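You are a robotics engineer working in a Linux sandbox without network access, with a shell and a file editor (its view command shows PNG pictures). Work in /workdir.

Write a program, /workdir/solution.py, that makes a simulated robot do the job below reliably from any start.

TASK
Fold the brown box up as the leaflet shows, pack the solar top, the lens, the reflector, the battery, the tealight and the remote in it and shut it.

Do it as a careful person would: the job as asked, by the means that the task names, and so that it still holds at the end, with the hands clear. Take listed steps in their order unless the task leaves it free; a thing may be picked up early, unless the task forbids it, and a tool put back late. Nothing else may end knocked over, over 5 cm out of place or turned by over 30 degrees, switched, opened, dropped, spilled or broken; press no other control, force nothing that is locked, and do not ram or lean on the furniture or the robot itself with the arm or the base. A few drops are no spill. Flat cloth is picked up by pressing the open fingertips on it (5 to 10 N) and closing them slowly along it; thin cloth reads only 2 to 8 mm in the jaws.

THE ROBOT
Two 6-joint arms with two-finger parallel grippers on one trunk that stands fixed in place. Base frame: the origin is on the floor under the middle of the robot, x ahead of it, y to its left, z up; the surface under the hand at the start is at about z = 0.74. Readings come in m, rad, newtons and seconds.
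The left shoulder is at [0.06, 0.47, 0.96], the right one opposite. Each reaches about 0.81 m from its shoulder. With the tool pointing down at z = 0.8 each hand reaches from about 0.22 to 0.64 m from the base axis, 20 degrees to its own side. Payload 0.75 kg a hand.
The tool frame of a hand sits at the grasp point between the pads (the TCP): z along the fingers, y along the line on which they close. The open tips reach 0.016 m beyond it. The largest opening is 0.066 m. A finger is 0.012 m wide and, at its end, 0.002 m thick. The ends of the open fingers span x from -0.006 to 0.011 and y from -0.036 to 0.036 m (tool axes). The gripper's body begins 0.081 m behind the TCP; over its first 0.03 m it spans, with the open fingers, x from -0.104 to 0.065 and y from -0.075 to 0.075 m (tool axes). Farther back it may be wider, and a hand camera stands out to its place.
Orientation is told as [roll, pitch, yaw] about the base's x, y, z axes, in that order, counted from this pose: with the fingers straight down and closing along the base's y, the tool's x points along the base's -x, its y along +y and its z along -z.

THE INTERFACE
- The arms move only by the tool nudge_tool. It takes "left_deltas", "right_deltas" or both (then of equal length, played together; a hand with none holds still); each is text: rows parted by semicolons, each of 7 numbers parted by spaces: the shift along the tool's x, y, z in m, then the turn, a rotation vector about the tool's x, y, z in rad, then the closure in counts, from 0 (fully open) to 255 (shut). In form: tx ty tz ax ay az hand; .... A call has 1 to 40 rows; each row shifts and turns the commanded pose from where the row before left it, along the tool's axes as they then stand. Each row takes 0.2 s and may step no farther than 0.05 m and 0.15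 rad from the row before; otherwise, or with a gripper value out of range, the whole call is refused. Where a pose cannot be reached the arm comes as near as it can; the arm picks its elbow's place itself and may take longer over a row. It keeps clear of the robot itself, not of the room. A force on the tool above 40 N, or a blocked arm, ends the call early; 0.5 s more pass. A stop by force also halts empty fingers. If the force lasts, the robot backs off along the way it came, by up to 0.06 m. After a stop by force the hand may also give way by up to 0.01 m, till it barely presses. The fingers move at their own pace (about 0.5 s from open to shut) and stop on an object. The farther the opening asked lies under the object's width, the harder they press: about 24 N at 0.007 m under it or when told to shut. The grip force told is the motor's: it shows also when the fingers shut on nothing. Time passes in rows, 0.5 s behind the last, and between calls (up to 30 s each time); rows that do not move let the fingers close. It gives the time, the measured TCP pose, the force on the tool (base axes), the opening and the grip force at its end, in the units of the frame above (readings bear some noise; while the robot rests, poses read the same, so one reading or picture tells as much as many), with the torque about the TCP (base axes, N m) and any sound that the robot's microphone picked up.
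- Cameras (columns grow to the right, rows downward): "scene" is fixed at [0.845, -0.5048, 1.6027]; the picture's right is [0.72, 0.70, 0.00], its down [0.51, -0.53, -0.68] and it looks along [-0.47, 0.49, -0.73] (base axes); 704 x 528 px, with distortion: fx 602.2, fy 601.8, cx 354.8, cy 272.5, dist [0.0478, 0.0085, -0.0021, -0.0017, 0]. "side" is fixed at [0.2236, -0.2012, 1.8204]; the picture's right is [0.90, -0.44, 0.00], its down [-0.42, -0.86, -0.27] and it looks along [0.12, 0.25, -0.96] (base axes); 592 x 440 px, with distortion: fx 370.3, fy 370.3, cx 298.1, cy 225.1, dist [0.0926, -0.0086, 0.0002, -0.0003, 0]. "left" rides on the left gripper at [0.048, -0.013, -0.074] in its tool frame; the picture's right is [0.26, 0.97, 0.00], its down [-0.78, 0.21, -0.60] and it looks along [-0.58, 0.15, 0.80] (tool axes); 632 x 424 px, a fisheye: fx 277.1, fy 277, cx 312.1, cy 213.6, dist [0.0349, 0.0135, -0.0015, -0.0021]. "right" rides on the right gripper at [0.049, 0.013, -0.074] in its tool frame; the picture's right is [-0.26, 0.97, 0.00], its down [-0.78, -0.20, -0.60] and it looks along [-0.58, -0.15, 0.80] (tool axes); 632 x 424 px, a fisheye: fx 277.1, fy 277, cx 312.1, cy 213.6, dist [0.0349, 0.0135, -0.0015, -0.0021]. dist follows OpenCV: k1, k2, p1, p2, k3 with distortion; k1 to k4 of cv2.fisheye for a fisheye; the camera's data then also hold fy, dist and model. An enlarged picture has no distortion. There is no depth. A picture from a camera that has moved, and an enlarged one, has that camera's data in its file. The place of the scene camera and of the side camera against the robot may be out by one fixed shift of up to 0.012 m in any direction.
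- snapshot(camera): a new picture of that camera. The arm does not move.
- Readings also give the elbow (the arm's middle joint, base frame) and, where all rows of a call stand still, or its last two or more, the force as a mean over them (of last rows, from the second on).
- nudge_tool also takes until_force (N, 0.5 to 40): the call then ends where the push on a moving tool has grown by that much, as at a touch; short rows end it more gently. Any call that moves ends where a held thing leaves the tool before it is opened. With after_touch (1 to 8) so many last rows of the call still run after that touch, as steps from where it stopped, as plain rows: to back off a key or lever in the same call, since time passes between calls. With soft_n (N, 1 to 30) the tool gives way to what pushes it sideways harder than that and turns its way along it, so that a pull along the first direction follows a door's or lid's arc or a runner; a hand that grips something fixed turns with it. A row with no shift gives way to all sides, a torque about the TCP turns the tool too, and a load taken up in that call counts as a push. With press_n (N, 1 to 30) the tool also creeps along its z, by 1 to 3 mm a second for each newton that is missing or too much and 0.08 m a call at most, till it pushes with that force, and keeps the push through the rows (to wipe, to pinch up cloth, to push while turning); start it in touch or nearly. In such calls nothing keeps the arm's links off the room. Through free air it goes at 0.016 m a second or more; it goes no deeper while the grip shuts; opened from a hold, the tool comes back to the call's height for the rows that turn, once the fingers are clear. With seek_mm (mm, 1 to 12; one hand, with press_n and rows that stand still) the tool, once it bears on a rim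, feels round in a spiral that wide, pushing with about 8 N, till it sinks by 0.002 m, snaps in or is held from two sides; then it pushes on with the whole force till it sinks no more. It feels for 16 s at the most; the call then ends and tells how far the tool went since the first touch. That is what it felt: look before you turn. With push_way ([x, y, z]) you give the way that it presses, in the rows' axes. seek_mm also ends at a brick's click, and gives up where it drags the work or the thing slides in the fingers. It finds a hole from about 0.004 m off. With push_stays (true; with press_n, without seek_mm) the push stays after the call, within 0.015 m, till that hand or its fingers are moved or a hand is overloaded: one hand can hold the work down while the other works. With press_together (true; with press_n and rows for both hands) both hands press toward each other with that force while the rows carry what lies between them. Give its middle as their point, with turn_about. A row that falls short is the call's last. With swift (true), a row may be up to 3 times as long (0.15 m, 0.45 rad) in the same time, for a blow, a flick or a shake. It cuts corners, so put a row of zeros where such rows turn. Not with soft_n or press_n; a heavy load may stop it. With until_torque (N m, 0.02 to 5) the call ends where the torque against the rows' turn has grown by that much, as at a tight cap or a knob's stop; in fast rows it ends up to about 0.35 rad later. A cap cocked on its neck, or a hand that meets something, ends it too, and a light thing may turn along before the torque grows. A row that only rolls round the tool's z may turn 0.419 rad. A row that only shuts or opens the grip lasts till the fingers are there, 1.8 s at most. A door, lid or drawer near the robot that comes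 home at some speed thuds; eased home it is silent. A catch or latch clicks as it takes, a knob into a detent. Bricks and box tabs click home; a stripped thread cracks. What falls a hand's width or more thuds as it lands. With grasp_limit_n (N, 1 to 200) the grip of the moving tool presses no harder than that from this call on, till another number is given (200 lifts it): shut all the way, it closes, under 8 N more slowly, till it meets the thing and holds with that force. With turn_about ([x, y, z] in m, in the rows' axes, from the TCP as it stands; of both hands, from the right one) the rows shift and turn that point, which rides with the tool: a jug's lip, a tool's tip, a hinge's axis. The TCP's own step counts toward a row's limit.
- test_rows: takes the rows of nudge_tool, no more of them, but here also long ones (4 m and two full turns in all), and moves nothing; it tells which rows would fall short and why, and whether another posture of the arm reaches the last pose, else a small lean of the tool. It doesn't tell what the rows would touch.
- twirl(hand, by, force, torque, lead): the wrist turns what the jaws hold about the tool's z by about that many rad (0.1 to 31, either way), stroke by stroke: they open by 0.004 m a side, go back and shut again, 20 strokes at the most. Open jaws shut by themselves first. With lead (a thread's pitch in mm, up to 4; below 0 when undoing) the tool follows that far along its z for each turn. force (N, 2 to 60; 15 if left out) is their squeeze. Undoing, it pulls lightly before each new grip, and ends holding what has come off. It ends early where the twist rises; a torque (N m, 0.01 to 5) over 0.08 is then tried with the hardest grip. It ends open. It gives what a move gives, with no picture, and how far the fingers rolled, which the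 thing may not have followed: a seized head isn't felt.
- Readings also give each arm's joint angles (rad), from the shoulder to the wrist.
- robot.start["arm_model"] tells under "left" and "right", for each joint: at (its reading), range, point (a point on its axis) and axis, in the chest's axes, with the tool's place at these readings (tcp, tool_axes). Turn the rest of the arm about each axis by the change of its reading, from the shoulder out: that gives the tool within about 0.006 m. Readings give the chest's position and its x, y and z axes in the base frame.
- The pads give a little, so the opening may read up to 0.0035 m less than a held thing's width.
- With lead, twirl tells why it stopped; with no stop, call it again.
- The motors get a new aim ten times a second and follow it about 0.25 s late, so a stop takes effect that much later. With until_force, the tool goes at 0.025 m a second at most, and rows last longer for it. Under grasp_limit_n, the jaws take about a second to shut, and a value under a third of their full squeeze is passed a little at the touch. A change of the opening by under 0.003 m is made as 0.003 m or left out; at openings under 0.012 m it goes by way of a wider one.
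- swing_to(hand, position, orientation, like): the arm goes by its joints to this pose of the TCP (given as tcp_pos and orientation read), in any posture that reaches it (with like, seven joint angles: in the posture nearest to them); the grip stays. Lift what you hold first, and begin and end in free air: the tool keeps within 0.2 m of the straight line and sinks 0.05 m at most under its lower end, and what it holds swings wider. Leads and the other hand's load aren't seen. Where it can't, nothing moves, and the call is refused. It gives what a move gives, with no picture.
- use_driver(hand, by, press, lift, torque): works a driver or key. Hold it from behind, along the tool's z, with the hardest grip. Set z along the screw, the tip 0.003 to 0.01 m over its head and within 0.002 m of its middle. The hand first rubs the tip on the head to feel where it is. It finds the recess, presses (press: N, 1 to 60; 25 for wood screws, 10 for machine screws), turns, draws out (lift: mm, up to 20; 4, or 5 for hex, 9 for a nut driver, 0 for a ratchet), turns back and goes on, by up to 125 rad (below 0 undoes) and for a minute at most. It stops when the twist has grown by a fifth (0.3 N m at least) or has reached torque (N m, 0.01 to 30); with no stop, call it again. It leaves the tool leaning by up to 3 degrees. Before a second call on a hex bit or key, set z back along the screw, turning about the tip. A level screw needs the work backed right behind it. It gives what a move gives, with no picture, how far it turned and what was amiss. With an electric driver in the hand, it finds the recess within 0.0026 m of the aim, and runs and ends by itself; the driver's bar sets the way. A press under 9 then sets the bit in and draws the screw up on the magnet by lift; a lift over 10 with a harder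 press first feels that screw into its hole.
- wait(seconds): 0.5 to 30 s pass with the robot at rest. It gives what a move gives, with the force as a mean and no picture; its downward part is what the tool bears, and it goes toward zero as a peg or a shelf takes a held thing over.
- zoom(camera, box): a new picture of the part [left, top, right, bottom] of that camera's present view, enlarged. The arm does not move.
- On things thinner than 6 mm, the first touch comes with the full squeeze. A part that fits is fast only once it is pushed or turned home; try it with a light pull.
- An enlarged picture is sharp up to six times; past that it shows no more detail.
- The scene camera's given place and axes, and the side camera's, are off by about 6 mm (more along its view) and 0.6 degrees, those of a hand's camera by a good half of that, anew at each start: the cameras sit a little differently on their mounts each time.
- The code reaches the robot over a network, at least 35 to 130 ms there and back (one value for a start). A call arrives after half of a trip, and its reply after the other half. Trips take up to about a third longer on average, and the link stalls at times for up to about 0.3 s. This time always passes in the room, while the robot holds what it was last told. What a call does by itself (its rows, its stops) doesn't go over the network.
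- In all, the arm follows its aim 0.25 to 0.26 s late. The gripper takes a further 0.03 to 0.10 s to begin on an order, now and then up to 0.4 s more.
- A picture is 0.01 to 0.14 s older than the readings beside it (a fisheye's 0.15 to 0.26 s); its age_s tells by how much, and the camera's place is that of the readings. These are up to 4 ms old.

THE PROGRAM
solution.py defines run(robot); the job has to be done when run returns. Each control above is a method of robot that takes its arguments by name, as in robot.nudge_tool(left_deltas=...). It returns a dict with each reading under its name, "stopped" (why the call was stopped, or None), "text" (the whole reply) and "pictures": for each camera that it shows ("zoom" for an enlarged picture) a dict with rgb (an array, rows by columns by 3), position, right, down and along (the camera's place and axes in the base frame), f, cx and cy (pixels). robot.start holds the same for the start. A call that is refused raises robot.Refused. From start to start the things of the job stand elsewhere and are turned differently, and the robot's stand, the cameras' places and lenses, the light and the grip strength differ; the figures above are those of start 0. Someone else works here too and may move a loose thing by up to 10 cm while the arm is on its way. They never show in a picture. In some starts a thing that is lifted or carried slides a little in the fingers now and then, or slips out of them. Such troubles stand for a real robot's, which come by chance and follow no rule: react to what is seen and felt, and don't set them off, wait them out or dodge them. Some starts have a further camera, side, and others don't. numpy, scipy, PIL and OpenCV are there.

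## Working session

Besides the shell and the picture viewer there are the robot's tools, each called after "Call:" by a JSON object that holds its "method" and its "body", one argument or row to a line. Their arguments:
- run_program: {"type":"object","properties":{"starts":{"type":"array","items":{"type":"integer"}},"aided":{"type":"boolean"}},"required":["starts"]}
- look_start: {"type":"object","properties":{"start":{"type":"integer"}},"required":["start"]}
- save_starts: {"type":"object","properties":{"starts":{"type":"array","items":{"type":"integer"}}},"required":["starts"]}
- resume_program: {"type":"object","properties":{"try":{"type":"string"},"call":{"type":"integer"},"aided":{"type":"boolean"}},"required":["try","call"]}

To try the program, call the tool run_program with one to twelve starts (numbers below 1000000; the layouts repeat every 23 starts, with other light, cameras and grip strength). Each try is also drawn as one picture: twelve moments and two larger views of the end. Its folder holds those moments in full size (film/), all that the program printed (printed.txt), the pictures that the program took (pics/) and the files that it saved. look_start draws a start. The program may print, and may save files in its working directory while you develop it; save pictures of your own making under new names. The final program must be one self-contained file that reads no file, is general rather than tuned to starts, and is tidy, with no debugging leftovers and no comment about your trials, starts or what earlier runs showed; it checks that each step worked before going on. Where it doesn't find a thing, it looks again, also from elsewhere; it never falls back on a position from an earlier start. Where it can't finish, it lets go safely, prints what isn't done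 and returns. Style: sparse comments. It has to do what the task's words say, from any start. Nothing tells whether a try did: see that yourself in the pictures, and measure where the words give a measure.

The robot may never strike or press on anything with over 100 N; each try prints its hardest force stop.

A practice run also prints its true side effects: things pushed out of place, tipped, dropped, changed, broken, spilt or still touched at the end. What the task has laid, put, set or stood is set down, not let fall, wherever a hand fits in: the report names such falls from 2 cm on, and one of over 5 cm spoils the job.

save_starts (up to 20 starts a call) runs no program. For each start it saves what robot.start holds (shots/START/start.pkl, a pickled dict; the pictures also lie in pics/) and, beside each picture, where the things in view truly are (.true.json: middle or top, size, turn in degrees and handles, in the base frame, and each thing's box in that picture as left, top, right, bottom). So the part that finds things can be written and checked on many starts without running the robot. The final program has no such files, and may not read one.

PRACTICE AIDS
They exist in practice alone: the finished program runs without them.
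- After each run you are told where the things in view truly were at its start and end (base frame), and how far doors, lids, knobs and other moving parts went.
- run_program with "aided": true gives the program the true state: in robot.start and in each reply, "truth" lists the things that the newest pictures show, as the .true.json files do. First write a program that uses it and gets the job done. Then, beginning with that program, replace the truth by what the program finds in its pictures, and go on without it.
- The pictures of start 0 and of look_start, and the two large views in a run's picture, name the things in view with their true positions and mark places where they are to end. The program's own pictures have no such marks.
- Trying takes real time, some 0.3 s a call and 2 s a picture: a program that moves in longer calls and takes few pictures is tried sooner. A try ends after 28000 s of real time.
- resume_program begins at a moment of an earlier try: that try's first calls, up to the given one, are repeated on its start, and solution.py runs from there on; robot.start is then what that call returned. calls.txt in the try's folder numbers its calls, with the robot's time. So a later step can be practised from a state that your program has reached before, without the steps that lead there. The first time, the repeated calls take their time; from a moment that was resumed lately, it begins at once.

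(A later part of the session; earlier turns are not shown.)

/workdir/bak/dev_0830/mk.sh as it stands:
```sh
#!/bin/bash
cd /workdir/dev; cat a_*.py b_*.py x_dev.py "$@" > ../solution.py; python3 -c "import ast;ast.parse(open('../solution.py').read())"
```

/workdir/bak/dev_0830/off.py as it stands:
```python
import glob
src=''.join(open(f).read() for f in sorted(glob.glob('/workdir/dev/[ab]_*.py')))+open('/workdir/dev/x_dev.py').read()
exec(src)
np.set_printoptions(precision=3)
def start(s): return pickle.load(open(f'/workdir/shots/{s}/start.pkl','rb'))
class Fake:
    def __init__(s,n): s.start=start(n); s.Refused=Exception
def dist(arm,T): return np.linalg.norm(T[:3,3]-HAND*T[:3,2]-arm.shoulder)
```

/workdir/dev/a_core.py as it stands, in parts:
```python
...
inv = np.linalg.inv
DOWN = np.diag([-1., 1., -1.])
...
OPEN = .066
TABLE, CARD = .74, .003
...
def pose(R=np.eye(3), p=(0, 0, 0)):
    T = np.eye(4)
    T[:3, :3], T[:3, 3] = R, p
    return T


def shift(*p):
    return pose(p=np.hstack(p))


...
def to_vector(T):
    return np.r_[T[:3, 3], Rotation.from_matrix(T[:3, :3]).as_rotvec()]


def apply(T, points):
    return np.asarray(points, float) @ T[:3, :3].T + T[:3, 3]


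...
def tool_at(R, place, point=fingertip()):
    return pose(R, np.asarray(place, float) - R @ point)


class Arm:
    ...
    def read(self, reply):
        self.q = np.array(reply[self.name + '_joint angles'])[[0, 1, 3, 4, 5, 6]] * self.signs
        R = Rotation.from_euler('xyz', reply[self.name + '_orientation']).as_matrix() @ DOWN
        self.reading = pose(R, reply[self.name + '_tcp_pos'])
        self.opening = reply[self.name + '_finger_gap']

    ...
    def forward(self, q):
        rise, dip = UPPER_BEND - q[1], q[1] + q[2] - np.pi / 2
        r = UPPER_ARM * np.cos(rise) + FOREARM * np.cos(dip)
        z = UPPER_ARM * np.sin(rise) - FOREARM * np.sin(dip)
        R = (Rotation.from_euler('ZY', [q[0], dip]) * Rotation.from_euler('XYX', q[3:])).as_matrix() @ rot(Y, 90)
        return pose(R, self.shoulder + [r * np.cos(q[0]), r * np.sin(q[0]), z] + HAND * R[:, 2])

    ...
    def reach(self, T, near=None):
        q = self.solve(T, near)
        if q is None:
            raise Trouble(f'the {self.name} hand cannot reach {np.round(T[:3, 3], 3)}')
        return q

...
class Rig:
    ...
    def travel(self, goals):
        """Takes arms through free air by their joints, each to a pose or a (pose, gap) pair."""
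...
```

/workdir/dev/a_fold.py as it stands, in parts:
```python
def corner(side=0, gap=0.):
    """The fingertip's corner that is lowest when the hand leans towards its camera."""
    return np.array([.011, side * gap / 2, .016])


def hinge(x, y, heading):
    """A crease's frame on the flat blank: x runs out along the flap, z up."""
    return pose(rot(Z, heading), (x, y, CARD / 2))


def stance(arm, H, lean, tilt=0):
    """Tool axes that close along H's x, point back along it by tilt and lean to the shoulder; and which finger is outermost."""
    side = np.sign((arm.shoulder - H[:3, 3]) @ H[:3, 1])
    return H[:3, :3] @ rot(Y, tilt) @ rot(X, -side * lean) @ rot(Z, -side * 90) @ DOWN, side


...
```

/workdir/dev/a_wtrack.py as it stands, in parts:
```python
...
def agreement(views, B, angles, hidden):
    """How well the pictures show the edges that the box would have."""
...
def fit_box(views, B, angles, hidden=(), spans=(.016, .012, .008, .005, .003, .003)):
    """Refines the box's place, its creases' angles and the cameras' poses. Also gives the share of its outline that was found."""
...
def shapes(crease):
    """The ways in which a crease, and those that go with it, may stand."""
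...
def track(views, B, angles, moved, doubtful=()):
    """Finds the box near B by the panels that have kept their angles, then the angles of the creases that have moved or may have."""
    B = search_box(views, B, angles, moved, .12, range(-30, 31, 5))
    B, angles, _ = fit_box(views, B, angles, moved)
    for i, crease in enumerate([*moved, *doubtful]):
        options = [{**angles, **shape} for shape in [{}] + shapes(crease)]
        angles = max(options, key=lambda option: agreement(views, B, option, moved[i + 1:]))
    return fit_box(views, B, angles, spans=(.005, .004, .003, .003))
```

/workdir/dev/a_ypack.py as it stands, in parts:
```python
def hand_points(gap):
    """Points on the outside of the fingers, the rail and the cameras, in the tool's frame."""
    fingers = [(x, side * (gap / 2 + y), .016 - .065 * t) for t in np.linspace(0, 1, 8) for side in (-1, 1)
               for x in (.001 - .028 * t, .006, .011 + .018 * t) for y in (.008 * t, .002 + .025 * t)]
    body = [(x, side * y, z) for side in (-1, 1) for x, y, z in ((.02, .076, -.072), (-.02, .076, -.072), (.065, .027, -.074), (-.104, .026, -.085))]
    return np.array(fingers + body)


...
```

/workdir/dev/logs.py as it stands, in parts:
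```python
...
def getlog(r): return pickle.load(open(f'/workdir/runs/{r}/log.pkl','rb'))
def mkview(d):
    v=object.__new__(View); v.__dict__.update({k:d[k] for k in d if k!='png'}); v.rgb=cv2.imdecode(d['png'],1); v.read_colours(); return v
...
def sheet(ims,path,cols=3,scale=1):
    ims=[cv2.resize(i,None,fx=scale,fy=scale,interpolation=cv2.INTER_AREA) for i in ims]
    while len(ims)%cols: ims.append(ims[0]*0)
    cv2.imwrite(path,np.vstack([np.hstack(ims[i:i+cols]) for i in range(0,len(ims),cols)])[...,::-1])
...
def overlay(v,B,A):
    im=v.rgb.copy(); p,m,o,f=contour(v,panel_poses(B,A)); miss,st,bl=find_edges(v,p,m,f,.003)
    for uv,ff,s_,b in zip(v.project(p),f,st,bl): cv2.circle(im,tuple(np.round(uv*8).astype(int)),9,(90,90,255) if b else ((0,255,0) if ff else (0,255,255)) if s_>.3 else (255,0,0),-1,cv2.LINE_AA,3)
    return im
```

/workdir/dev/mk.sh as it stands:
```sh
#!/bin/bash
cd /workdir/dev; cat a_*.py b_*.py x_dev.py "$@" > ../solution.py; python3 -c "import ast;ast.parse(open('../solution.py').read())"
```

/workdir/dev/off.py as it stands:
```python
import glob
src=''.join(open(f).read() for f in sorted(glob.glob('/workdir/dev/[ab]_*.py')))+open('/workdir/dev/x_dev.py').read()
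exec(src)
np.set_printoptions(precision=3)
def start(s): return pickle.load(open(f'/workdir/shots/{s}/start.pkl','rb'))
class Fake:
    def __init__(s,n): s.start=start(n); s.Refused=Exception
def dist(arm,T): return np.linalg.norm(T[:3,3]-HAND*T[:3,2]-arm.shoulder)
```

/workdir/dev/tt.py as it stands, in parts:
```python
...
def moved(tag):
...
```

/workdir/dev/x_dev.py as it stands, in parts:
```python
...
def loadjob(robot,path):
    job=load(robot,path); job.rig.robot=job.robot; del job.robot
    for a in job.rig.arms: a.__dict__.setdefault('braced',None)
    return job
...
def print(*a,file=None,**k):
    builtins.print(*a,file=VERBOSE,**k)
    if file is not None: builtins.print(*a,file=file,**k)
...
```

```bash
cd /workdir/runs; for s in 40 24 26; do echo "== $s"; sed -n '/## seating the tabs 0/,/## \(moving\|seating the tabs 2\)/p' 061_start$s/verbose.txt | grep -v TEXT | cut -c1-170; done; echo; grep -h "^ lock" 061_start24/verbose.txt 061_start26/verbose.txt | cut -c1-150
```

```text
== 40
## seating the tabs 0 call 382
seating the tabs  pinched 8.1 fwall=89.7 walltop=76.9 innerwall=103.4 [0.406, -0.097] -178.0 tilt 1
 pressed [-88.8 101.2  59.2] fwall=89.7 walltop=76.8 innerwall=103.5 [0.406, -0.097] -178.0 tilt 1
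 gap 8.4 fwall=89.7 walltop=76.8 innerwall=103.5 [0.406, -0.097] -178.0 tilt 1
 gap 8.1 fwall=89.7 walltop=76.8 innerwall=103.5 [0.406, -0.097] -178.0 tilt 1
 gap 11.3 fwall=89.6 walltop=76.8 innerwall=102.2 [0.406, -0.097] -178.0
 gap 14.2 fwall=89.6 walltop=76.8 innerwall=102.2 [0.406, -0.097] -178.0
 q95 [-6 0 0.0] Ffear=86/90 @0.400,-0.097,2
## seating the tabs 1 call 406
seating the tabs 1resync right [ 0.  -0.  -0.   0.   0.  -0.1]
 pinched 8.1 fwall=89.8 walltop=77.7 innerwall=102.7 [0.406, -0.097] -178.0
 pressed [-84.1  96.7  54.9] fwall=89.8 walltop=77.7 innerwall=102.7 [0.406, -0.097] -178.0
 gap 8.4 fwall=89.7 walltop=77.8 innerwall=102.5 [0.406, -0.097] -178.0
 gap 8.1 fwall=89.8 walltop=77.8 innerwall=102.6 [0.406, -0.097] -178.0
 gap 11.3 fwall=89.6 walltop=77.6 innerwall=101.4 [0.406, -0.097] -178.0
 gap 14.2 fwall=89.6 walltop=77.6 innerwall=101.4 [0.406, -0.097] -178.0
 q95 [-6 -0 -0.1] @0.400,-0.098,2
## seating the tabs 2 call 430
== 24
## seating the tabs 0 call 357
seating the tabs  pinched 8.1 fwall=90.0 walltop=69.1 innerwall=110.9 [0.396, -0.094] 179.0
 pressed [-86.4  99.   59.2] fwall=90.0 walltop=69.2 innerwall=110.8 [0.396, -0.094] 179.0
 gap 8.4 fwall=90.0 walltop=69.3 innerwall=110.7 [0.396, -0.094] 179.0
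 gap 8.1 fwall=90.0 walltop=69.3 innerwall=110.8 [0.396, -0.094] 179.0
 gap 12.5 fwall=89.5 walltop=70.4 innerwall=104.3 [0.396, -0.093] 179.0
 gap 13.6 fwall=89.5 walltop=70.3 innerwall=104.3 [0.396, -0.092] 179.0
 q89 [-1 2 -0.1] fwall=52/52 walltop=60/54 innerwall=36/65 @0.395,-0.078,-0
## seating the tabs 1 call 379
stopped: stopped in row 2 (left hand): the force on the tool passed its limit at 40 N (the readings are from after the stop); the commanded pose is now the measured one
stopped: stopped in row 1 (left hand): the force on the tool passed its limit at 40 N (the readings are from after the stop); the commanded pose is now the measured one
resync right [ 0. -0. -0. -0.  0. -0.]
 pinched 20.9 fwall=55.1 walltop=51.8 innerwall=68.9 [0.406, -0.094] 179.0
 pressed [-84.4  98.2  59.4] fwall=55.1 walltop=51.8 innerwall=68.9 [0.406, -0.094] 179.0
 gap 3.3 fwall=54.2 walltop=52.3 innerwall=68.8 [0.406, -0.089] 179.0
 gap 6.2 fwall=54.4 walltop=52.2 innerwall=68.9 [0.406, -0.089] 179.0
 gap 8.8 fwall=54.5 walltop=52.1 innerwall=68.9 [0.406, -0.089] 179.0
 gap 11.4 fwall=54.8 walltop=52.0 innerwall=69.0 [0.406, -0.089] 179.0
resync left [-0. -0.  0. -0. -0. -0.]
resync right [ 0. -0. -0.  0.  0.  0.]
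 q89 [-0 2 -0.4] @0.399,-0.079,1
## seating the tabs 2 call 405
== 26
## seating the tabs 0 call 353
seating the tabs  pinched 8.3 fwall=89.7 walltop=77.7 innerwall=102.7 [0.399, -0.093] 179.0
 pressed [-87.2 100.6  56.1] fwall=89.7 walltop=78.9 innerwall=101.5 [0.398, -0.091] 178.0 tilt 1
 gap 8.6 fwall=89.6 walltop=80.1 innerwall=100.3 [0.398, -0.091] 178.0 tilt 1
HEARD heard: click, click
 gap 9.2 fwall=89.6 walltop=83.4 innerwall=97.0 [0.398, -0.091] 178.0 tilt 1
 gap 11.2 fwall=89.7 walltop=88.6 innerwall=90.6 [0.398, -0.091] 178.0
 gap 14.2 fwall=89.6 walltop=89.0 innerwall=90.2 [0.398, -0.091] 178.0
 q95 [3 -0 -0.5] walltop=88/89 innerwall=92/90 @0.401,-0.092,-2
## moving the box 0 call 378

 lock [-30.5   0.9] gap 33.2 fwall=90.3 walltop=97.4 innerwall=57.7 [0.397, -0.094] 180.0
 lock [-8.8  2.7] gap 8.8 fwall=90.3 walltop=70.4 innerwall=109.7 [0.397, -0.094] 180.0
 lock [-8.   2.2] gap 8.8 fwall=90.3 walltop=70.4 innerwall=109.8 [0.397, -0.094] 180.0
 lock [-8.   2.2] gap 8.8 fwall=90.3 walltop=70.4 innerwall=109.8 [0.396, -0.094] 180.0
 lock [-8.4  2.5] gap 9.0 fwall=90.3 walltop=70.6 innerwall=109.6 [0.396, -0.094] 180.0
 lock [-8.8  2.4] gap 9.7 fwall=89.9 walltop=72.2 innerwall=108.0 [0.396, -0.094] 180.0
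 lock [-9.5  0.5] gap 11.7 fwall=89.9 walltop=69.4 innerwall=109.1 [0.396, -0.093] 180.0
 lock [-9.5  0.3] gap 14.5 fwall=89.9 walltop=69.4 innerwall=109.1 [0.396, -0.093] 180.0
 lock [-28.5   2.2] gap 31.1 fwall=90.5 walltop=97.5 innerwall=57.3 [0.398, -0.091] 179.0
 lock [-7.1  2.8] gap 8.8 fwall=90.4 walltop=70.1 innerwall=110.0 [0.398, -0.091] 179.0
 lock [-7.3  3.4] gap 8.8 fwall=90.4 walltop=70.1 innerwall=110.0 [0.398, -0.091] 179.0
 lock [-7.4  3.3] gap 8.8 fwall=90.4 walltop=70.1 innerwall=110.0 [0.398, -0.091] 179.0
 lock [-7.5  3.3] gap 9.1 fwall=90.4 walltop=70.4 innerwall=109.7 [0.398, -0.091] 179.0
 lock [-7.7  3.3] gap 9.6 fwall=89.9 walltop=72.7 innerwall=107.4 [0.398, -0.091] 179.0
 lock [-8.9  0.1] gap 12.0 fwall=89.6 walltop=76.7 innerwall=102.2 [0.398, -0.091] 179.0
 lock [-9.4  0.8] gap 14.8 fwall=89.6 walltop=76.9 innerwall=102.1 [0.398, -0.091] 179.0
```

```bash
cd /workdir/runs; sed -n '/## creasing the near side 0/,/## folding the near side up 1/p' 061_start28/verbose.txt | grep -v "TEXT\|JUMP" | cut -c1-130; grep -h "^left \|^right " 061_start28/verbose.txt | tr '\n' ';' | cut -c1-900
```

```text
## creasing the near side 0 call 78
creasing the near side  in [252.9  -6.7  -1.6] [0.39, -0.09] 178.0
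 a 10 e -3.1 -3.0 Nside=8.7 Fside=2.3 [0.386, -0.094] 177.0 tilt 9
 a 20 e -3.1 -4.6 Nside=17.6 Fside=4.4 [0.382, -0.093] 177.0 tilt 18
 a 30 e -2.8 -2.8 Nside=27.7 Fside=5.0 [0.375, -0.093] 177.0 tilt 28
 a 40 e -3.1 -1.8 Nside=37.6 Fside=5.0 [0.366, -0.093] 177.0 tilt 38
 q90 [3 4 0.0] Nside=8/9 @0.391,-0.091,-3
## creasing the far side 0 call 103
 in [216.4 -20.7  40.1] Nside=8.7 [0.388, -0.095] 177.0
 a 10 e -23.7 17.8 Nside=8.7 [0.388, -0.095] 177.0
resync left [ 0.   0.  -0.1 -0.   0.1  0. ]
 q86 [2 4 0.0] @0.390,-0.092,-3
## creasing the far side 1 call 129
 in [227.6  -4.1  75.5] Nside=8.7 [0.387, -0.096] 177.0
 a 10 e -15.2 27.0 Nside=8.7 [0.387, -0.096] 177.0
resync left [-0.   0.  -0.1 -0.   0.1  0. ]
 q87 [3 4 0.1] @0.390,-0.092,-3
## creasing the far side 2 call 155
 in [224.4   5.1  71.2] Nside=8.8 [0.387, -0.096] 177.0
 a 10 e -16.5 25.1 Nside=8.8 [0.387, -0.096] 177.0
resync left [-0.  -0.  -0.  -0.   0.1  0. ]
 q89 [3 4 0.1] @0.389,-0.092,-3
## folding the far side up 0 call 184
folding the far side up  a 11 e -16.4 5.0 b 9.8 -3.0 Nside=8.8 [0.389, -0.101] 177.0
 a 21 e -4.5 2.9 b 11.8 -6.4 Nside=8.8 [0.39, -0.101] 177.0
 a 31 e -3.2 3.5 b 12.4 -10.5 Nside=8.8 [0.39, -0.101] 177.0
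 a 41 e 3.8 0.9 b 8.2 -13.0 Nside=8.8 [0.39, -0.101] 177.0
 a 51 e -1.3 -2.1 b 6.6 -13.0 Nside=8.8 [0.39, -0.101] 177.0
 a 61 e -0.6 -0.1 b 4.6 -13.9 Nside=8.8 [0.39, -0.101] 177.0
 a 71 e 0.7 -0.4 b 1.7 -14.2 Nside=8.8 [0.39, -0.101] 177.0
 a 81 e -1.3 1.2 b -0.0 -15.0 Nside=8.8 [0.39, -0.101] 177.0
 a 91 e -2.4 1.5 b -1.2 -15.7 Nside=8.8 [0.39, -0.101] 177.0
 a 101 e -4.0 1.4 b -1.5 -16.1 Nside=8.8 [0.39, -0.101] 177.0
 a 111 e -3.3 2.4 b -2.3 -17.0 Nside=8.8 [0.39, -0.102] 177.0
 a 121 e -2.6 0.7 b -3.6 -16.7 Nside=8.8 [0.39, -0.102] 177.0
 a 131 e -2.0 0.5 b -5.3 -16.2 Nside=8.8 [0.39, -0.102] 177.0
 a 141 e -1.9 -0.0 b -6.9 -15.0 Nside=8.8 [0.39, -0.102] 177.0
 a 151 e -3.4 -2.5 b -7.4 -12.0 Nside=8.8 [0.39, -0.102] 177.0
 a 162 e -2.5 -2.5 b -8.0 -8.9 Nside=8.8 [0.39, -0.102] 177.0
 a 162 e -0.8 0.6 b -7.5 -9.3 Nside=8.8 [0.39, -0.101] 177.0
 a 162 e -0.4 0.6 b -7.3 -9.6 Nside=8.8 [0.39, -0.101] 177.0
 q84 [3 4 0.3] Fside=103/0 Fbear=14/0 @0.393,-0.098,-3
## folding the near side up 0 call 227
 a 11 e -22.5 42.8 b 13.5 -25.7 Nside=8.9 [0.39, -0.102] 177.0
 a 21 e -4.3 15.1 b 11.4 -36.7 Nside=8.9 [0.39, -0.102] 177.0
 a 31 e -3.5 7.9 b 7.0 -42.9 Nside=8.9 [0.39, -0.102] 177.0
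 a 41 e 0.5 -3.6 b -0.8 -41.3 Nside=8.9 [0.39, -0.102] 177.0
 a 51 e 2.2 -2.3 b -9.3 -39.1 Nside=8.9 [0.39, -0.102] 177.0
 a 61 e 0.2 0.1 b -16.1 -37.0 Nside=8.9 [0.39, -0.102] 177.0
 a 71 e 0.2 1.0 b -22.4 -34.3 Nside=8.9 [0.39, -0.102] 177.0
 a 81 e 1.0 0.8 b -28.6 -30.4 Nside=8.9 [0.39, -0.102] 177.0
 a 91 e -0.5 -0.7 b -33.1 -24.5 Nside=8.9 [0.39, -0.102] 177.0
 a 101 e -2.5 -0.5 b -35.4 -18.1 Nside=8.9 [0.39, -0.102] 177.0
 a 111 e -4.1 -0.9 b -35.6 -11.1 Nside=8.9 [0.39, -0.102] 177.0
 a 121 e -5.7 -0.5 b -33.5 -4.5 Nside=8.9 [0.39, -0.102] 177.0
 a 131 e -6.5 -0.5 b -29.9 1.7 Nside=8.9 [0.39, -0.102] 177.0
 a 141 e -6.1 -0.7 b -25.4 7.3 Nside=8.9 [0.39, -0.102] 177.0
 a 151 e -7.8 0.4 b -19.1 11.4 Nside=8.9 [0.39, -0.102] 177.0
 a 162 e -7.7 1.2 b -11.9 14.1 Nside=8.9 [0.39, -0.101] 177.0
 a 162 e -4.0 0.9 b -9.5 13.6 Nside=8.9 [0.39, -0.101] 177.0
 a 162 e -0.5 0.6 b -9.3 13.3 Nside=8.9 [0.39, -0.101] 177.0
resync left [-0.   0.  -0.1 -0.   0.1  0. ]
 q82 [4 3 0.2] @0.394,-0.099,-3
## folding the near side up 1 call 272
left 160 0.07 [ 377.4 -112.9];left 162 0.4 [ 387.2 -119.7];left 137 0.91 [ 383.6 -118.4];left 115 0.89 [ 381.5 -115.5];left 183 0.98 [ 382.3 -117.2];left 163 1.03 [ 382.  -116.1];left 201 1.03 [ 382.2 -116.1];left 88 1.15 [ 381.9 -115.9];right 116 1.09 [ 389.1 -112.2];right 107 1.04 [ 387.1 -112.4];right 105 1.01 [ 387.9 -112.5];right 125 1.0 [ 389.5 -111.6];right 82 0.99 [ 390.8 -112. ];right 141 0.98 [ 390.5 -112.9];right 112 0.96 [ 390.4 -112.9];right 116 0.95 [ 390.9 -113.1];
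```

View /workdir/runs/061_start28/film.png

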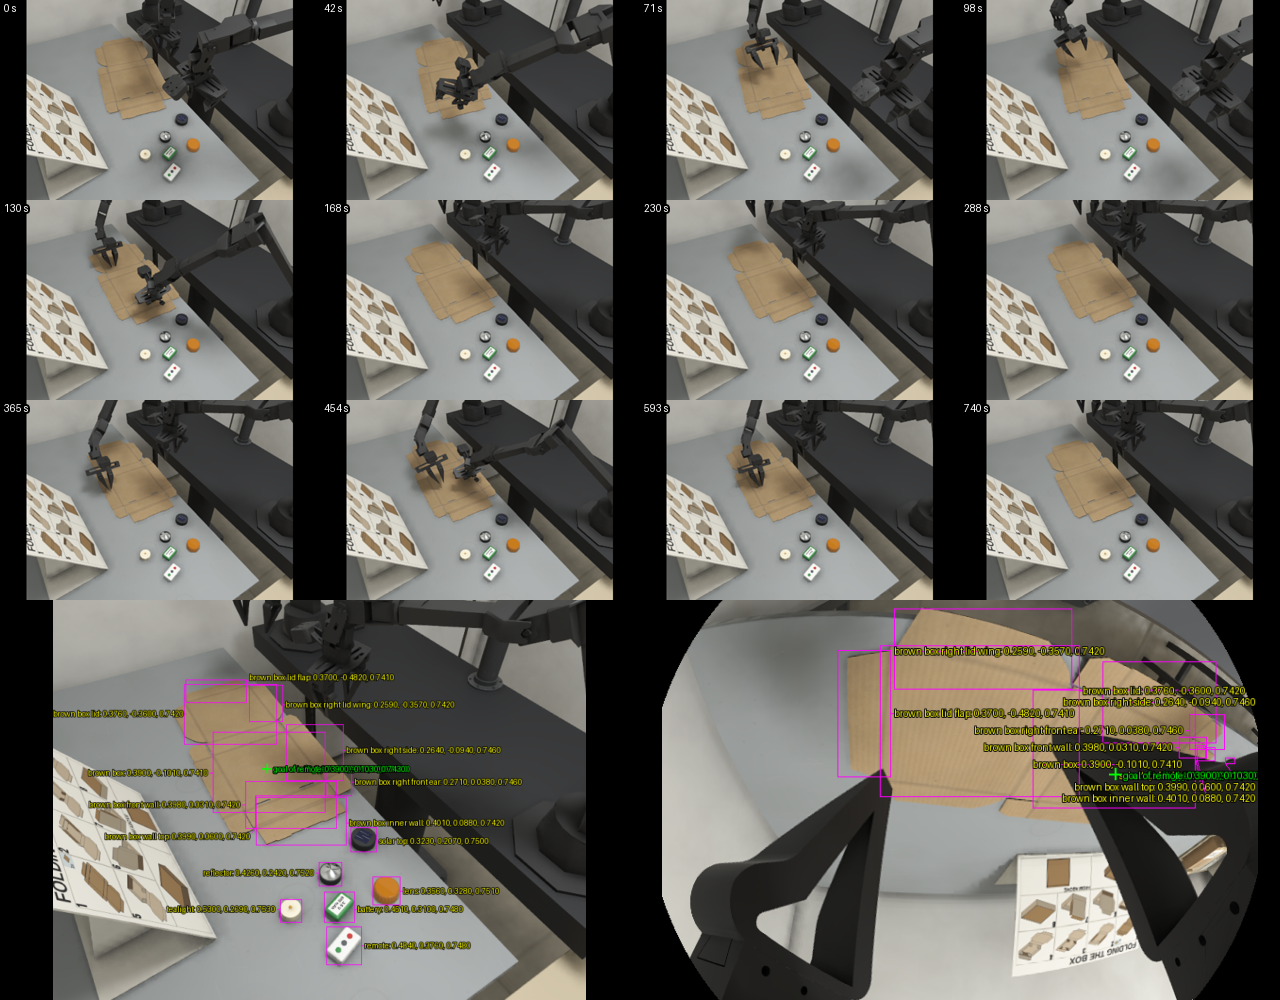

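```bash
cd /workdir/runs; grep -h TEXT 061_start28/verbose.txt | cut -c1-250 | head; sed -n 103,118p 061_start28/calls.txt; ls 061_start28/film
```

```text
TEXT 1 nudge_tool left joints allow a turn about the tool's z of: [3.142, -2.793]
TEXT 1 nudge_tool right joints allow a turn about the tool's z of: [2.793, -3.142]
TEXT 95 nudge_tool left hand out of reach, approached as far as the arm can: row 18 (row 18: the arm would meet the robot's body; short by 0.003 m and 0.0 rad)
creasing the far side TEXT 110 nudge_tool left hand out of reach, approached as far as the arm can: row 6 (row 6: the arm would meet the robot's body; short by 0.006 m and 0.017 rad)
TEXT 111 nudge_tool left hand out of reach, approached as far as the arm can: row 1 (row 1: the arm would meet the robot's body; short by 0.007 m and 0.017 rad)
TEXT 113 nudge_tool left hand out of reach, approached as far as the arm can: row 1 (row 1: the arm would meet the robot's body; short by 0.004 m and 0.0 rad)
TEXT 114 nudge_tool left hand out of reach, approached as far as the arm can: row 1 (row 1: the arm would meet the robot's body; short by 0.003 m and 0.0 rad)
creasing the far side 1TEXT 136 nudge_tool left hand out of reach, approached as far as the arm can: row 4 (row 4: the arm would meet the robot's body; short by 0.006 m and 0.0 rad)
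creasing the far side 2TEXT 165 nudge_tool left hand out of reach, approached as far as the arm can: row 5 (row 5: the arm would meet the robot's body; short by 0.006 m and 0.0 rad)
TEXT 166 nudge_tool left hand out of reach, approached as far as the arm can: row 1 (row 1: the arm would meet the robot's body; short by 0.011 m and 0.017 rad)
103 233.4 s snapshot
104 243.2 s nudge_tool
105 244.3 s nudge_tool
106 245.9 s nudge_tool
107 246.7 s nudge_tool
108 249.1 s nudge_tool
109 253.1 s nudge_tool
110 254.8 s nudge_tool
111 255.6 s nudge_tool
112 256.4 s nudge_tool
113 257.1 s nudge_tool
114 257.9 s nudge_tool
115 259.1 s nudge_tool
116 261.5 s nudge_tool
117 264.3 s nudge_tool
118 267.4 s nudge_tool
00_0s.png
01_42s.png
02_71s.png
03_98s.png
04_130s.png
05_168s.png
06_230s.png
07_288s.png
08_365s.png
09_454s.png
10_593s.png
11_740s.png
```

```bash
cd /workdir/dev; cat > /tmp/h.py <<'EOF'
import sys,re
exec(open('/workdir/dev/off.py').read())
np.set_printoptions(precision=1,suppress=True,linewidth=200)
for run in sorted(glob.glob('/workdir/runs/0[56]*/verbose.txt')):
    m=re.search(r'## creasing the far side 0 call (\d+)',open(run).read())
    if not m: continue
    d=run.split('/')[3]
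    try: job=loadjob(Fake(8),f'{d}/c{m[1]}')
    except Exception as e: continue
    g=job.rig; B=job.B; arm=g.left
    H=B@hinge(.1015,-.015,180); R,side=stance(arm,H,32,8)
    T=tool_at(R,apply(H,[.26,0,.005]),corner(side,OPEN)); N=arm.forward(arm.reach(T))
    P=apply(N,hand_points(OPEN)); P0=apply(T,hand_points(OPEN))
    n=len(re.findall("robot's body",open(run).read()))
    builtins.print(d,1000*B[:2,3],round(np.degrees(to_vector(B)[5]),1),'xmin true',1000*P0[P0[:,0].argmin()],'nominal',1000*P[P[:,0].argmin()],'blocked',n, 'mount',1000*(arm.mount@np.r_[arm.shoulder,1])[:3]-1000*arm.shoulder)
EOF
python3 /tmp/h.py; grep -h "robot's body" ../runs/*/verbose.txt | cut -c1-60 | head -30; grep -l "robot's body" ../runs/*/verbose.txt ../runs/*/printed.txt
```

```text
050_start0 [398. -94.] -4.0 xmin true [185.1 -73.8 830.7] nominal [189.4 -72.6 837.2] blocked 0 mount [-2.8 -8.3 -0.1]
052_start14 [396. -93.] -4.0 xmin true [183.1 -72.8 830.7] nominal [181.6 -70.6 831.7] blocked 0 mount [-2.2 -4.6 -2. ]
052_start17 [394. -97.] 2.0 xmin true [180.2 -99.1 830.7] nominal [ 178.  -108.1  831.3] blocked 0 mount [8.1 3.9 0.8]
052_start20 [397. -93.] -2.0 xmin true [183.6 -80.2 830.7] nominal [182.1 -77.1 826.7] blocked 0 mount [1.6 2.2 0.9]
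053_start14 [ 391. -101.] -2.0 xmin true [177.6 -88.2 830.7] nominal [175.6 -85.8 831.8] blocked 0 mount [-1.1 -5.2 -2.7]
053_start15 [396. -92.] -0.0 xmin true [182.2 -86.7 830.7] nominal [177.3 -93.1 837.4] blocked 0 mount [ 6.4 -5.2  1.2]
053_start17 [392. -93.] -0.0 xmin true [178.2 -87.7 830.7] nominal [175.6 -97.1 831.2] blocked 0 mount [8.7 4.2 0.7]
053_start20 [397. -96.] -2.0 xmin true [183.6 -83.2 830.7] nominal [181.3 -79.1 826.4] blocked 0 mount [ 2.2  0.2 -0.1]
053_start8 [394. -95.] -1.0 xmin true [180.4 -85.9 830.7] nominal [181.4 -84.1 829.8] blocked 0 mount [-5.2 -2.9 -0.5]
057_start17 [393.5 -94.9] -0.4 xmin true [179.7 -88.1 830.7] nominal [181.2 -97.6 831.7] blocked 0 mount [-0.9  2.9  1.1]
057_start3 [398.3 -97.7] -2.2 xmin true [184.9 -84.3 830.7] nominal [193.4 -82.1 833.6] blocked 0 mount [ 0.  -2.1 -2.6]
057_start8 [393.8 -95.6] -1.2 xmin true [180.2 -86.  830.7] nominal [179.9 -85.8 830.5] blocked 0 mount [-1.4 -0.7 -1.5]
061_start24 [390.3 -88.1] -1.3 xmin true [176.7 -77.8 830.7] nominal [184.4 -45.7 816. ] blocked 4 mount [-0.7 -2.1 -1.7]
061_start26 [394.4 -89.3] -2.2 xmin true [181.  -76.  830.7] nominal [188.3 -71.5 833.5] blocked 0 mount [ 0.3 -4.7 -3.2]
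061_start28 [391.  -91.3] -3.0 xmin true [177.8 -74.9 830.7] nominal [162.6 -76.4 826.9] blocked 14 mount [ 2.2 -1.4  1.7]
061_start32 [398.1 -87.9] -1.7 xmin true [184.6 -76.2 830.7] nominal [178.  -71.8 830.3] blocked 0 mount [ 0.7 -2.6 -0.6]
061_start40 [396.5 -92.4] 1.6 xmin true [182.7 -93.1 830.7] nominal [ 185.3 -101.   832.7] blocked 5 mount [1.  2.2 1.5]
TEXT 368 nudge_tool right hand out of reach, approached as f
TEXT 390 nudge_tool right hand out of reach, approached as f
TEXT 393 nudge_tool right hand out of reach, approached as f
TEXT 416 nudge_tool right hand out of reach, approached as f
TEXT 95 nudge_tool left hand out of reach, approached as far
creasing the far side TEXT 110 nudge_tool left hand out of r
TEXT 111 nudge_tool left hand out of reach, approached as fa
TEXT 113 nudge_tool left hand out of reach, approached as fa
TEXT 114 nudge_tool left hand out of reach, approached as fa
creasing the far side 1TEXT 136 nudge_tool left hand out of 
creasing the far side 2TEXT 165 nudge_tool left hand out of 
TEXT 166 nudge_tool left hand out of reach, approached as fa
TEXT 167 nudge_tool left hand out of reach, approached as fa
TEXT 168 nudge_tool left hand out of reach, approached as fa
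TEXT 169 nudge_tool left hand out of reach, approached as fa
folding the near side up TEXT 237 nudge_tool left hand out o
folding the near side up 1TEXT 282 nudge_tool left hand out 
folding the near side up 2TEXT 327 nudge_tool left hand out 
TEXT 390 nudge_tool right hand out of reach, approached as f
TEXT 395 nudge_tool right hand out of reach, approached as f
TEXT 414 nudge_tool right hand out of reach, approached as f
TEXT 419 nudge_tool right hand out of reach, approached as f
TEXT 441 nudge_tool right hand out of reach, approached as f
../runs/061_start24/verbose.txt
../runs/061_start28/verbose.txt
../runs/061_start40/verbose.txt
```

```bash
cd /workdir/dev; cat logs.py tt.py
```

```text
exec(open('/workdir/dev/off.py').read())
print=builtins.print
def getlog(r): return pickle.load(open(f'/workdir/runs/{r}/log.pkl','rb'))
def mkview(d):
    v=object.__new__(View); v.__dict__.update({k:d[k] for k in d if k!='png'}); v.rgb=cv2.imdecode(d['png'],1); v.read_colours(); return v
def tbox(e): t=e['truth']['brown box']; return pose(rot(Z,t['yaw']+180),[*t['centre'][:2],.74])
def tangles(e):
    A={n:0 for n in HINGES}
    for n,t in e['truth'].items():
        if 'now' in t and n.startswith('brown box'): A[partname(n)]=t['now']
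    return A
def sheet(ims,path,cols=3,scale=1):
    ims=[cv2.resize(i,None,fx=scale,fy=scale,interpolation=cv2.INTER_AREA) for i in ims]
    while len(ims)%cols: ims.append(ims[0]*0)
    cv2.imwrite(path,np.vstack([np.hstack(ims[i:i+cols]) for i in range(0,len(ims),cols)])[...,::-1])
RUNS=['050_start0','051_start0','052_start14','052_start17','052_start20','053_start8','053_start14','053_start15','053_start17','053_start20']

def overlay(v,B,A):
    im=v.rgb.copy(); p,m,o,f=contour(v,panel_poses(B,A)); miss,st,bl=find_edges(v,p,m,f,.003)
    for uv,ff,s_,b in zip(v.project(p),f,st,bl): cv2.circle(im,tuple(np.round(uv*8).astype(int)),9,(90,90,255) if b else ((0,255,0) if ff else (0,255,255)) if s_>.3 else (255,0,0),-1,cv2.LINE_AA,3)
    return im
exec(open('/workdir/dev/logs.py').read())
import time
def moved(tag):
    m=re.match(r'(creasing|folding) the (.*?)( up| in)?$',tag)
    if 'shut' in tag: return ['back wall']
    if 'tabs' in tag: return ['front wall']
    if not m: return []
    w=m[2]
    if w.endswith('ears'): return [f'{e} {w[:-1]}' for e in ('near','far')]
    if w.endswith('side') and m[1]=='folding': e=w.split()[0]; return [w,e+' front ear',e+' back ear']
    return [w]
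def go(r,show=True):
    L=getlog(r); S=[e for e in L if e['what']=='survey']; B=tbox(S[0]); A=tangles(S[0]); out=[]
    for i,e in enumerate(S):
        V=[mkview(d) for d in e['views']]; t=time.time()
        if 'moving' in e['tag']: B=tbox(e)@shift(.02,-.02,0)
        B,A,q=track(V,B,A,moved(e['tag'])); T=tangles(e); v=to_vector(inv(tbox(e))@B)
        fr={partname(n) for n in e['fresh'] if n.startswith('brown box ')}
        bad=[f"{n}={A[n]:.0f}/{T[n]:.0f}" for n in HINGES if n in fr and (abs(A[n]-T[n])>(6 if 'ear' not in n else 12) or n in moved(e['tag'])[:1+('ears' in e['tag'])])]
        out.append(f"{i:2} {e['tag'][:24]:24} q{q:.2f} {1000*v[0]:.1f} {1000*v[1]:.1f} {np.degrees(v[5]):.1f} "+' '.join(bad))
        RES[r,i]=V,B,A
    if show: print(r,*out,sep='\n')
RES={}
if __name__=='__main__':
    for r in sys.argv[1:]: go(r)
```

```bash
cd /workdir/dev; cat > /tmp/o.py <<'EOF'
exec(open('/workdir/dev/logs.py').read())
L=[e for e in getlog('061_start28') if e['what']=='survey']
e=[e for e in L if 'far side up' in e['tag']][0]
V=[mkview(d) for d in e['views']]
B,A,_=fit_box(V,e['B'],{**e['angles0']},spans=(.005,.003))
ims=[overlay(v,B,A) for v in V]+[overlay(v,e['B'],e['angles']) for v in V]
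print([ (a,round(agreement(V,B,{**A,'far side':a},['far front ear','far back ear']),1),round(agreement(V,B,{**A,'far side':a},[]),1)) for a in (0,4,8,20,60,90,100,104,108)])
sheet(ims,'/tmp/s.png',2)
EOF
python3 /tmp/o.py
```

```text
[(0, np.float32(69.5), np.float32(79.4)), (4, np.float32(67.9), np.float32(77.0)), (8, np.float32(14.8), np.float32(-5.9)), (20, np.float32(17.8), np.float32(-17.7)), (60, np.float32(18.9), np.float32(-19.1)), (90, np.float32(20.8), np.float32(-10.1)), (100, np.float32(70.7), np.float32(63.9)), (104, np.float32(71.6), np.float32(67.2)), (108, np.float32(62.4), np.float32(51.4))]
```

View /tmp/s.png

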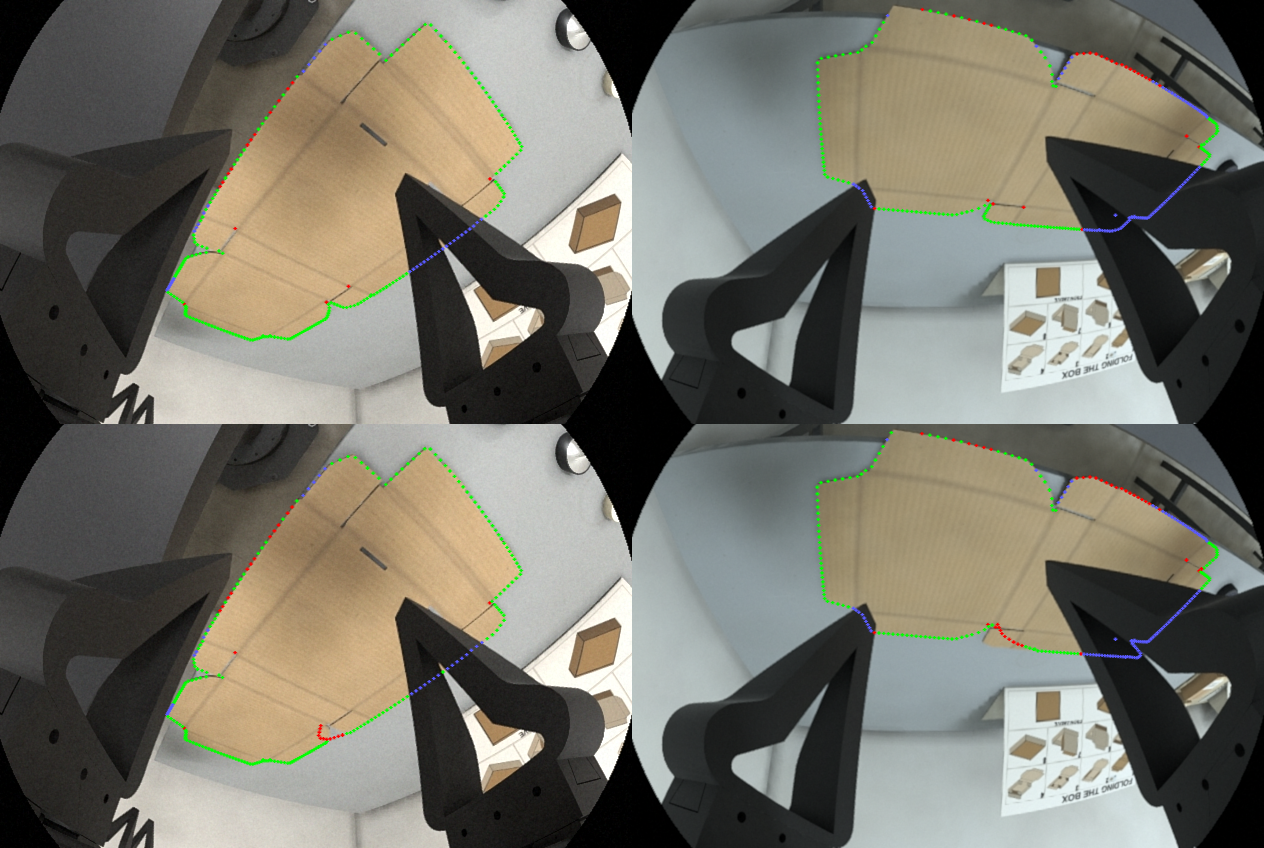

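```bash
cd /workdir/dev; python3 - <<'EOF'
s=open('a_wtrack.py').read()
old=s[s.index("    for i, crease in enumerate([*moved, *doubtful]):"):]
new='''    creases, guesses = [*moved, *doubtful], [angles]
    for i, crease in enumerate(creases):
        options = [{**guess, **shape} for guess in guesses for shape in [{}] + shapes(crease)]
        options.sort(key=lambda option: -agreement(views, B, option, moved[i + 1:]))
        rivals = [option for option in options if abs(option[creases[0]] - options[0][creases[0]]) > 30]
        guesses = options[:1] + rivals[:i + 1 < len(moved)]
    return fit_box(views, B, guesses[0], spans=(.005, .004, .003, .003))
'''
s=s.replace(old,new)
open('a_wtrack.py','w').write(s)
EOF
cat > x42.py <<'EOF'
def run(robot):
    g=Rig(robot); P=builtins.print; B=shift(.395,-.09,TABLE)
    def probe(arm,T,way,name):
        rows=[to_vector(inv(arm.reading)@T)]+[np.r_[T[:3,:3].T@way*.002,0,0,0]]*39
        r=robot.test_rows(**{arm.name+'_deltas':';'.join(' '.join(f'{v:.6f}' for v in row)+' 0' for row in rows)})
        m=re.search(r'rows? (\d+)',r['text'])
        if name=='first': P(r['text'][:600])
        if not m: P(name,'free'); return
        S=shift(way*.002*(int(m[1])-2))@T; Q=apply(S,hand_points(OPEN))
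        P(name,m[1],'body' in r['text'],'tcp',1000*S[:3,3],'rail',1000*Q[-8:][Q[-8:,0].argsort()[:2]].ravel())
    H=B@hinge(.1015,-.015,180)
    for tilt,lean in (8,32),(0,32):
        R,side=stance(g.left,H,lean,tilt)
        T=tool_at(R,apply(H,[.22,0,.1]),corner(side,OPEN)); g.travel({g.left:T,g.right:pose(DOWN,[.35,-.45,1])})
        for z in -.04,0,.02,.04,.06:
            probe(g.left,tool_at(R,apply(H,[.23,0,z]),corner(side,OPEN)),-X,'first' if z==0 and tilt else f'L {tilt} {z}')
    g.travel({g.left:pose(DOWN,[.35,.4,1])})
    for heading in 205,235:
        T=tool_at(stance(g.right,B@hinge(0,.1,heading),3,43)[0],apply(B,[-.07,.0995,.054])); g.travel({g.right:shift(0,0,.05)@T})
        for z in -.03,0,.03:
            probe(g.right,shift(0,0,z)@T,-X,f'R {heading} {z}')
EOF
./mk.sh x42.py
```

```text
(no output)
```

Call:
{"method": "run_program", "body": {
  "starts": [28],
  "aided": true
}}

```text
start 28: the program ran to its end; ended at 37 s after 25 calls; force stops 0; side effects: none; picture: runs/062_start28/film.png
truly, at the start (base frame, m): brown box middle [0.388, -0.116, 0.741], turned 167.0 degrees; solar top middle [0.323, 0.207, 0.75], turned 24.0 degrees; brown box inside top [0.388, -0.118, 0.743], turned 167.0 degrees; lens middle [0.356, 0.328, 0.751], turned -28.0 degrees; reflector middle [0.426, 0.242, 0.752], turned 21.0 degrees; battery middle [0.451, 0.31, 0.748], turned 18.0 degrees; tealight middle [0.53, 0.269, 0.753], turned 23.0 degrees; remote middle [0.484, 0.376, 0.748], turned 19.0 degrees; brown box right front ear middle [0.294, 0.041, 0.741], turned to -0.0 degrees (shut 90.0, open 0.0); brown box right side middle [0.264, -0.088, 0.741], turned to 0.0 degrees (shut 90.0, open 0.0); brown box front wall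 middle [0.418, 0.013, 0.741], turned to -0.0 degrees (shut 90.0, open 0.0); brown box wall top middle [0.424, 0.041, 0.741], turned to -0.0 degrees (shut 90.0, open 0.0); brown box inner wall middle [0.431, 0.068, 0.741], turned to 0.0 degrees (shut 90.0, open 0.0); brown box right back ear middle [0.235, -0.216, 0.741], turned to 0.0 degrees (shut 90.0, open 0.0); brown box back wall middle [0.358, -0.245, 0.741], turned to -0.0 degrees (shut 90.0, open 0.0); brown box left front ear middle [0.542, -0.016, 0.741], turned to -0.0 degrees (shut 90.0, open 0.0)
truly, at the end (base frame, m): brown box middle [0.388, -0.116, 0.741], turned 167.0 degrees; solar top middle [0.323, 0.207, 0.75], turned 24.0 degrees; brown box inside top [0.388, -0.118, 0.743], turned 167.0 degrees; lens middle [0.356, 0.328, 0.751], turned -28.0 degrees; reflector middle [0.426, 0.242, 0.752], turned 21.0 degrees; battery middle [0.451, 0.31, 0.748], turned 18.0 degrees; tealight middle [0.53, 0.269, 0.753], turned 23.0 degrees; remote middle [0.484, 0.376, 0.748], turned 19.0 degrees; brown box right front ear middle [0.294, 0.041, 0.741], turned to -0.0 degrees (shut 90.0, open 0.0); brown box right side middle [0.264, -0.088, 0.741], turned to 0.0 degrees (shut 90.0, open 0.0); brown box front wall middle [0.418, 0.013, 0.741], turned to -0.0 degrees (shut 90.0, open 0.0); brown box wall top middle [0.424, 0.041, 0.741], turned to -0.0 degrees (shut 90.0, open 0.0); brown box inner wall middle [0.431, 0.068, 0.741], turned to 0.0 degrees (shut 90.0, open 0.0); brown box right back ear middle [0.235, -0.216, 0.741], turned to 0.0 degrees (shut 90.0, open 0.0); brown box left front ear middle [0.542, -0.016, 0.741], turned to -0.0 degrees (shut 90.0, open 0.0); brown box back wall middle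 [0.358, -0.245, 0.741], turned to -0.0 degrees (shut 90.0, open 0.0)
truly, parts that move: brown box right front ear turns from 90 (shut) to 0 (open) degrees: -0 at the start, -0 to -0 on the way, -0 at the end; brown box right side turns from 90 (shut) to 0 (open) degrees: 0 at the start, 0 to 0 on the way, 0 at the end; brown box front wall turns from 90 (shut) to 0 (open) degrees: -0 at the start, -0 to -0 on the way, -0 at the end; brown box wall top turns from 90 (shut) to 0 (open) degrees: -0 at the start, -0 to -0 on the way, -0 at the end; brown box inner wall turns from 90 (shut) to 0 (open) degrees: 0 at the start, 0 to 0 on the way, 0 at the end; brown box right back ear turns from 90 (shut) to 0 (open) degrees: 0 at the start, 0 to 0 on the way, 0 at the end; brown box back wall turns from 90 (shut) to 0 (open) degrees: -0 at the start, -0 to -0 on the way, -0 at the end; brown box left front ear turns from 90 (shut) to 0 (open) degrees: -0 at the start, -0 to -0 on the way, -0 at the end
L 8 -0.04 21 True tcp [ 258.5 -105.8  725.3] rail [173.2 -84.7 785.7 176.2 -50.7 764.7]
left hand would fall short: row 22, 23, 24, 25, 26, 27, 28, 29, 30, 31, 32, 33, 34, 35, 36, 37, 38, 39, 40 (row 22: the arm would meet the robot's body; short by 0.005 m and 0.0 rad; no clear posture reaches the last pose from here; it does with the tool turned by [0.035, 0.436, -0.279] rad about the base axes)
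first 22 True tcp [ 256.5 -105.8  765.3] rail [171.2 -84.7 825.7 174.2 -50.7 804.7]
L 8 0.02 25 True tcp [ 250.5 -105.8  785.3] rail [165.2 -84.7 845.7 168.2 -50.7 824.7]
L 8 0.04 32 True tcp [ 236.5 -105.8  805.3] rail [151.2 -84.7 865.7 154.2 -50.7 844.7]
L 8 0.06 free
L 0 -0.04 27 True tcp [ 249.5 -105.8  720.9] rail [173.5 -50.7 771.4 173.5 -84.7 792.6]
L 0 0 27 True tcp [ 249.5 -105.8  760.9] rail [173.5 -50.7 811.4 173.5 -84.7 832.6]
L 0 0.02 34 True tcp [ 235.5 -105.8  780.9] rail [159.5 -50.7 831.4 159.5 -84.7 852.6]
L 0 0.04 35 True tcp [ 233.5 -105.8  800.9] rail [157.5 -50.7 851.4 157.5 -84.7 872.6]
L 0 0.06 free
R 205 -0.03 14 True tcp [288.8   9.5 775.9] rail [173.7  65.5 824.2 186.4 -20.4 777.4]
R 205 0 14 True tcp [288.8   9.5 805.9] rail [173.7  65.5 854.2 186.4 -20.4 807.4]
R 205 0.03 free
R 235 -0.03 1 False tcp [316.4   3.4 775.9] rail [188.7  -5.7 824.2 210.5  25.5 859.7]
R 235 0 31 True tcp [256.4   3.4 805.9] rail [128.7  -5.7 854.2 150.5  25.5 889.7]
R 235 0.03 free
```

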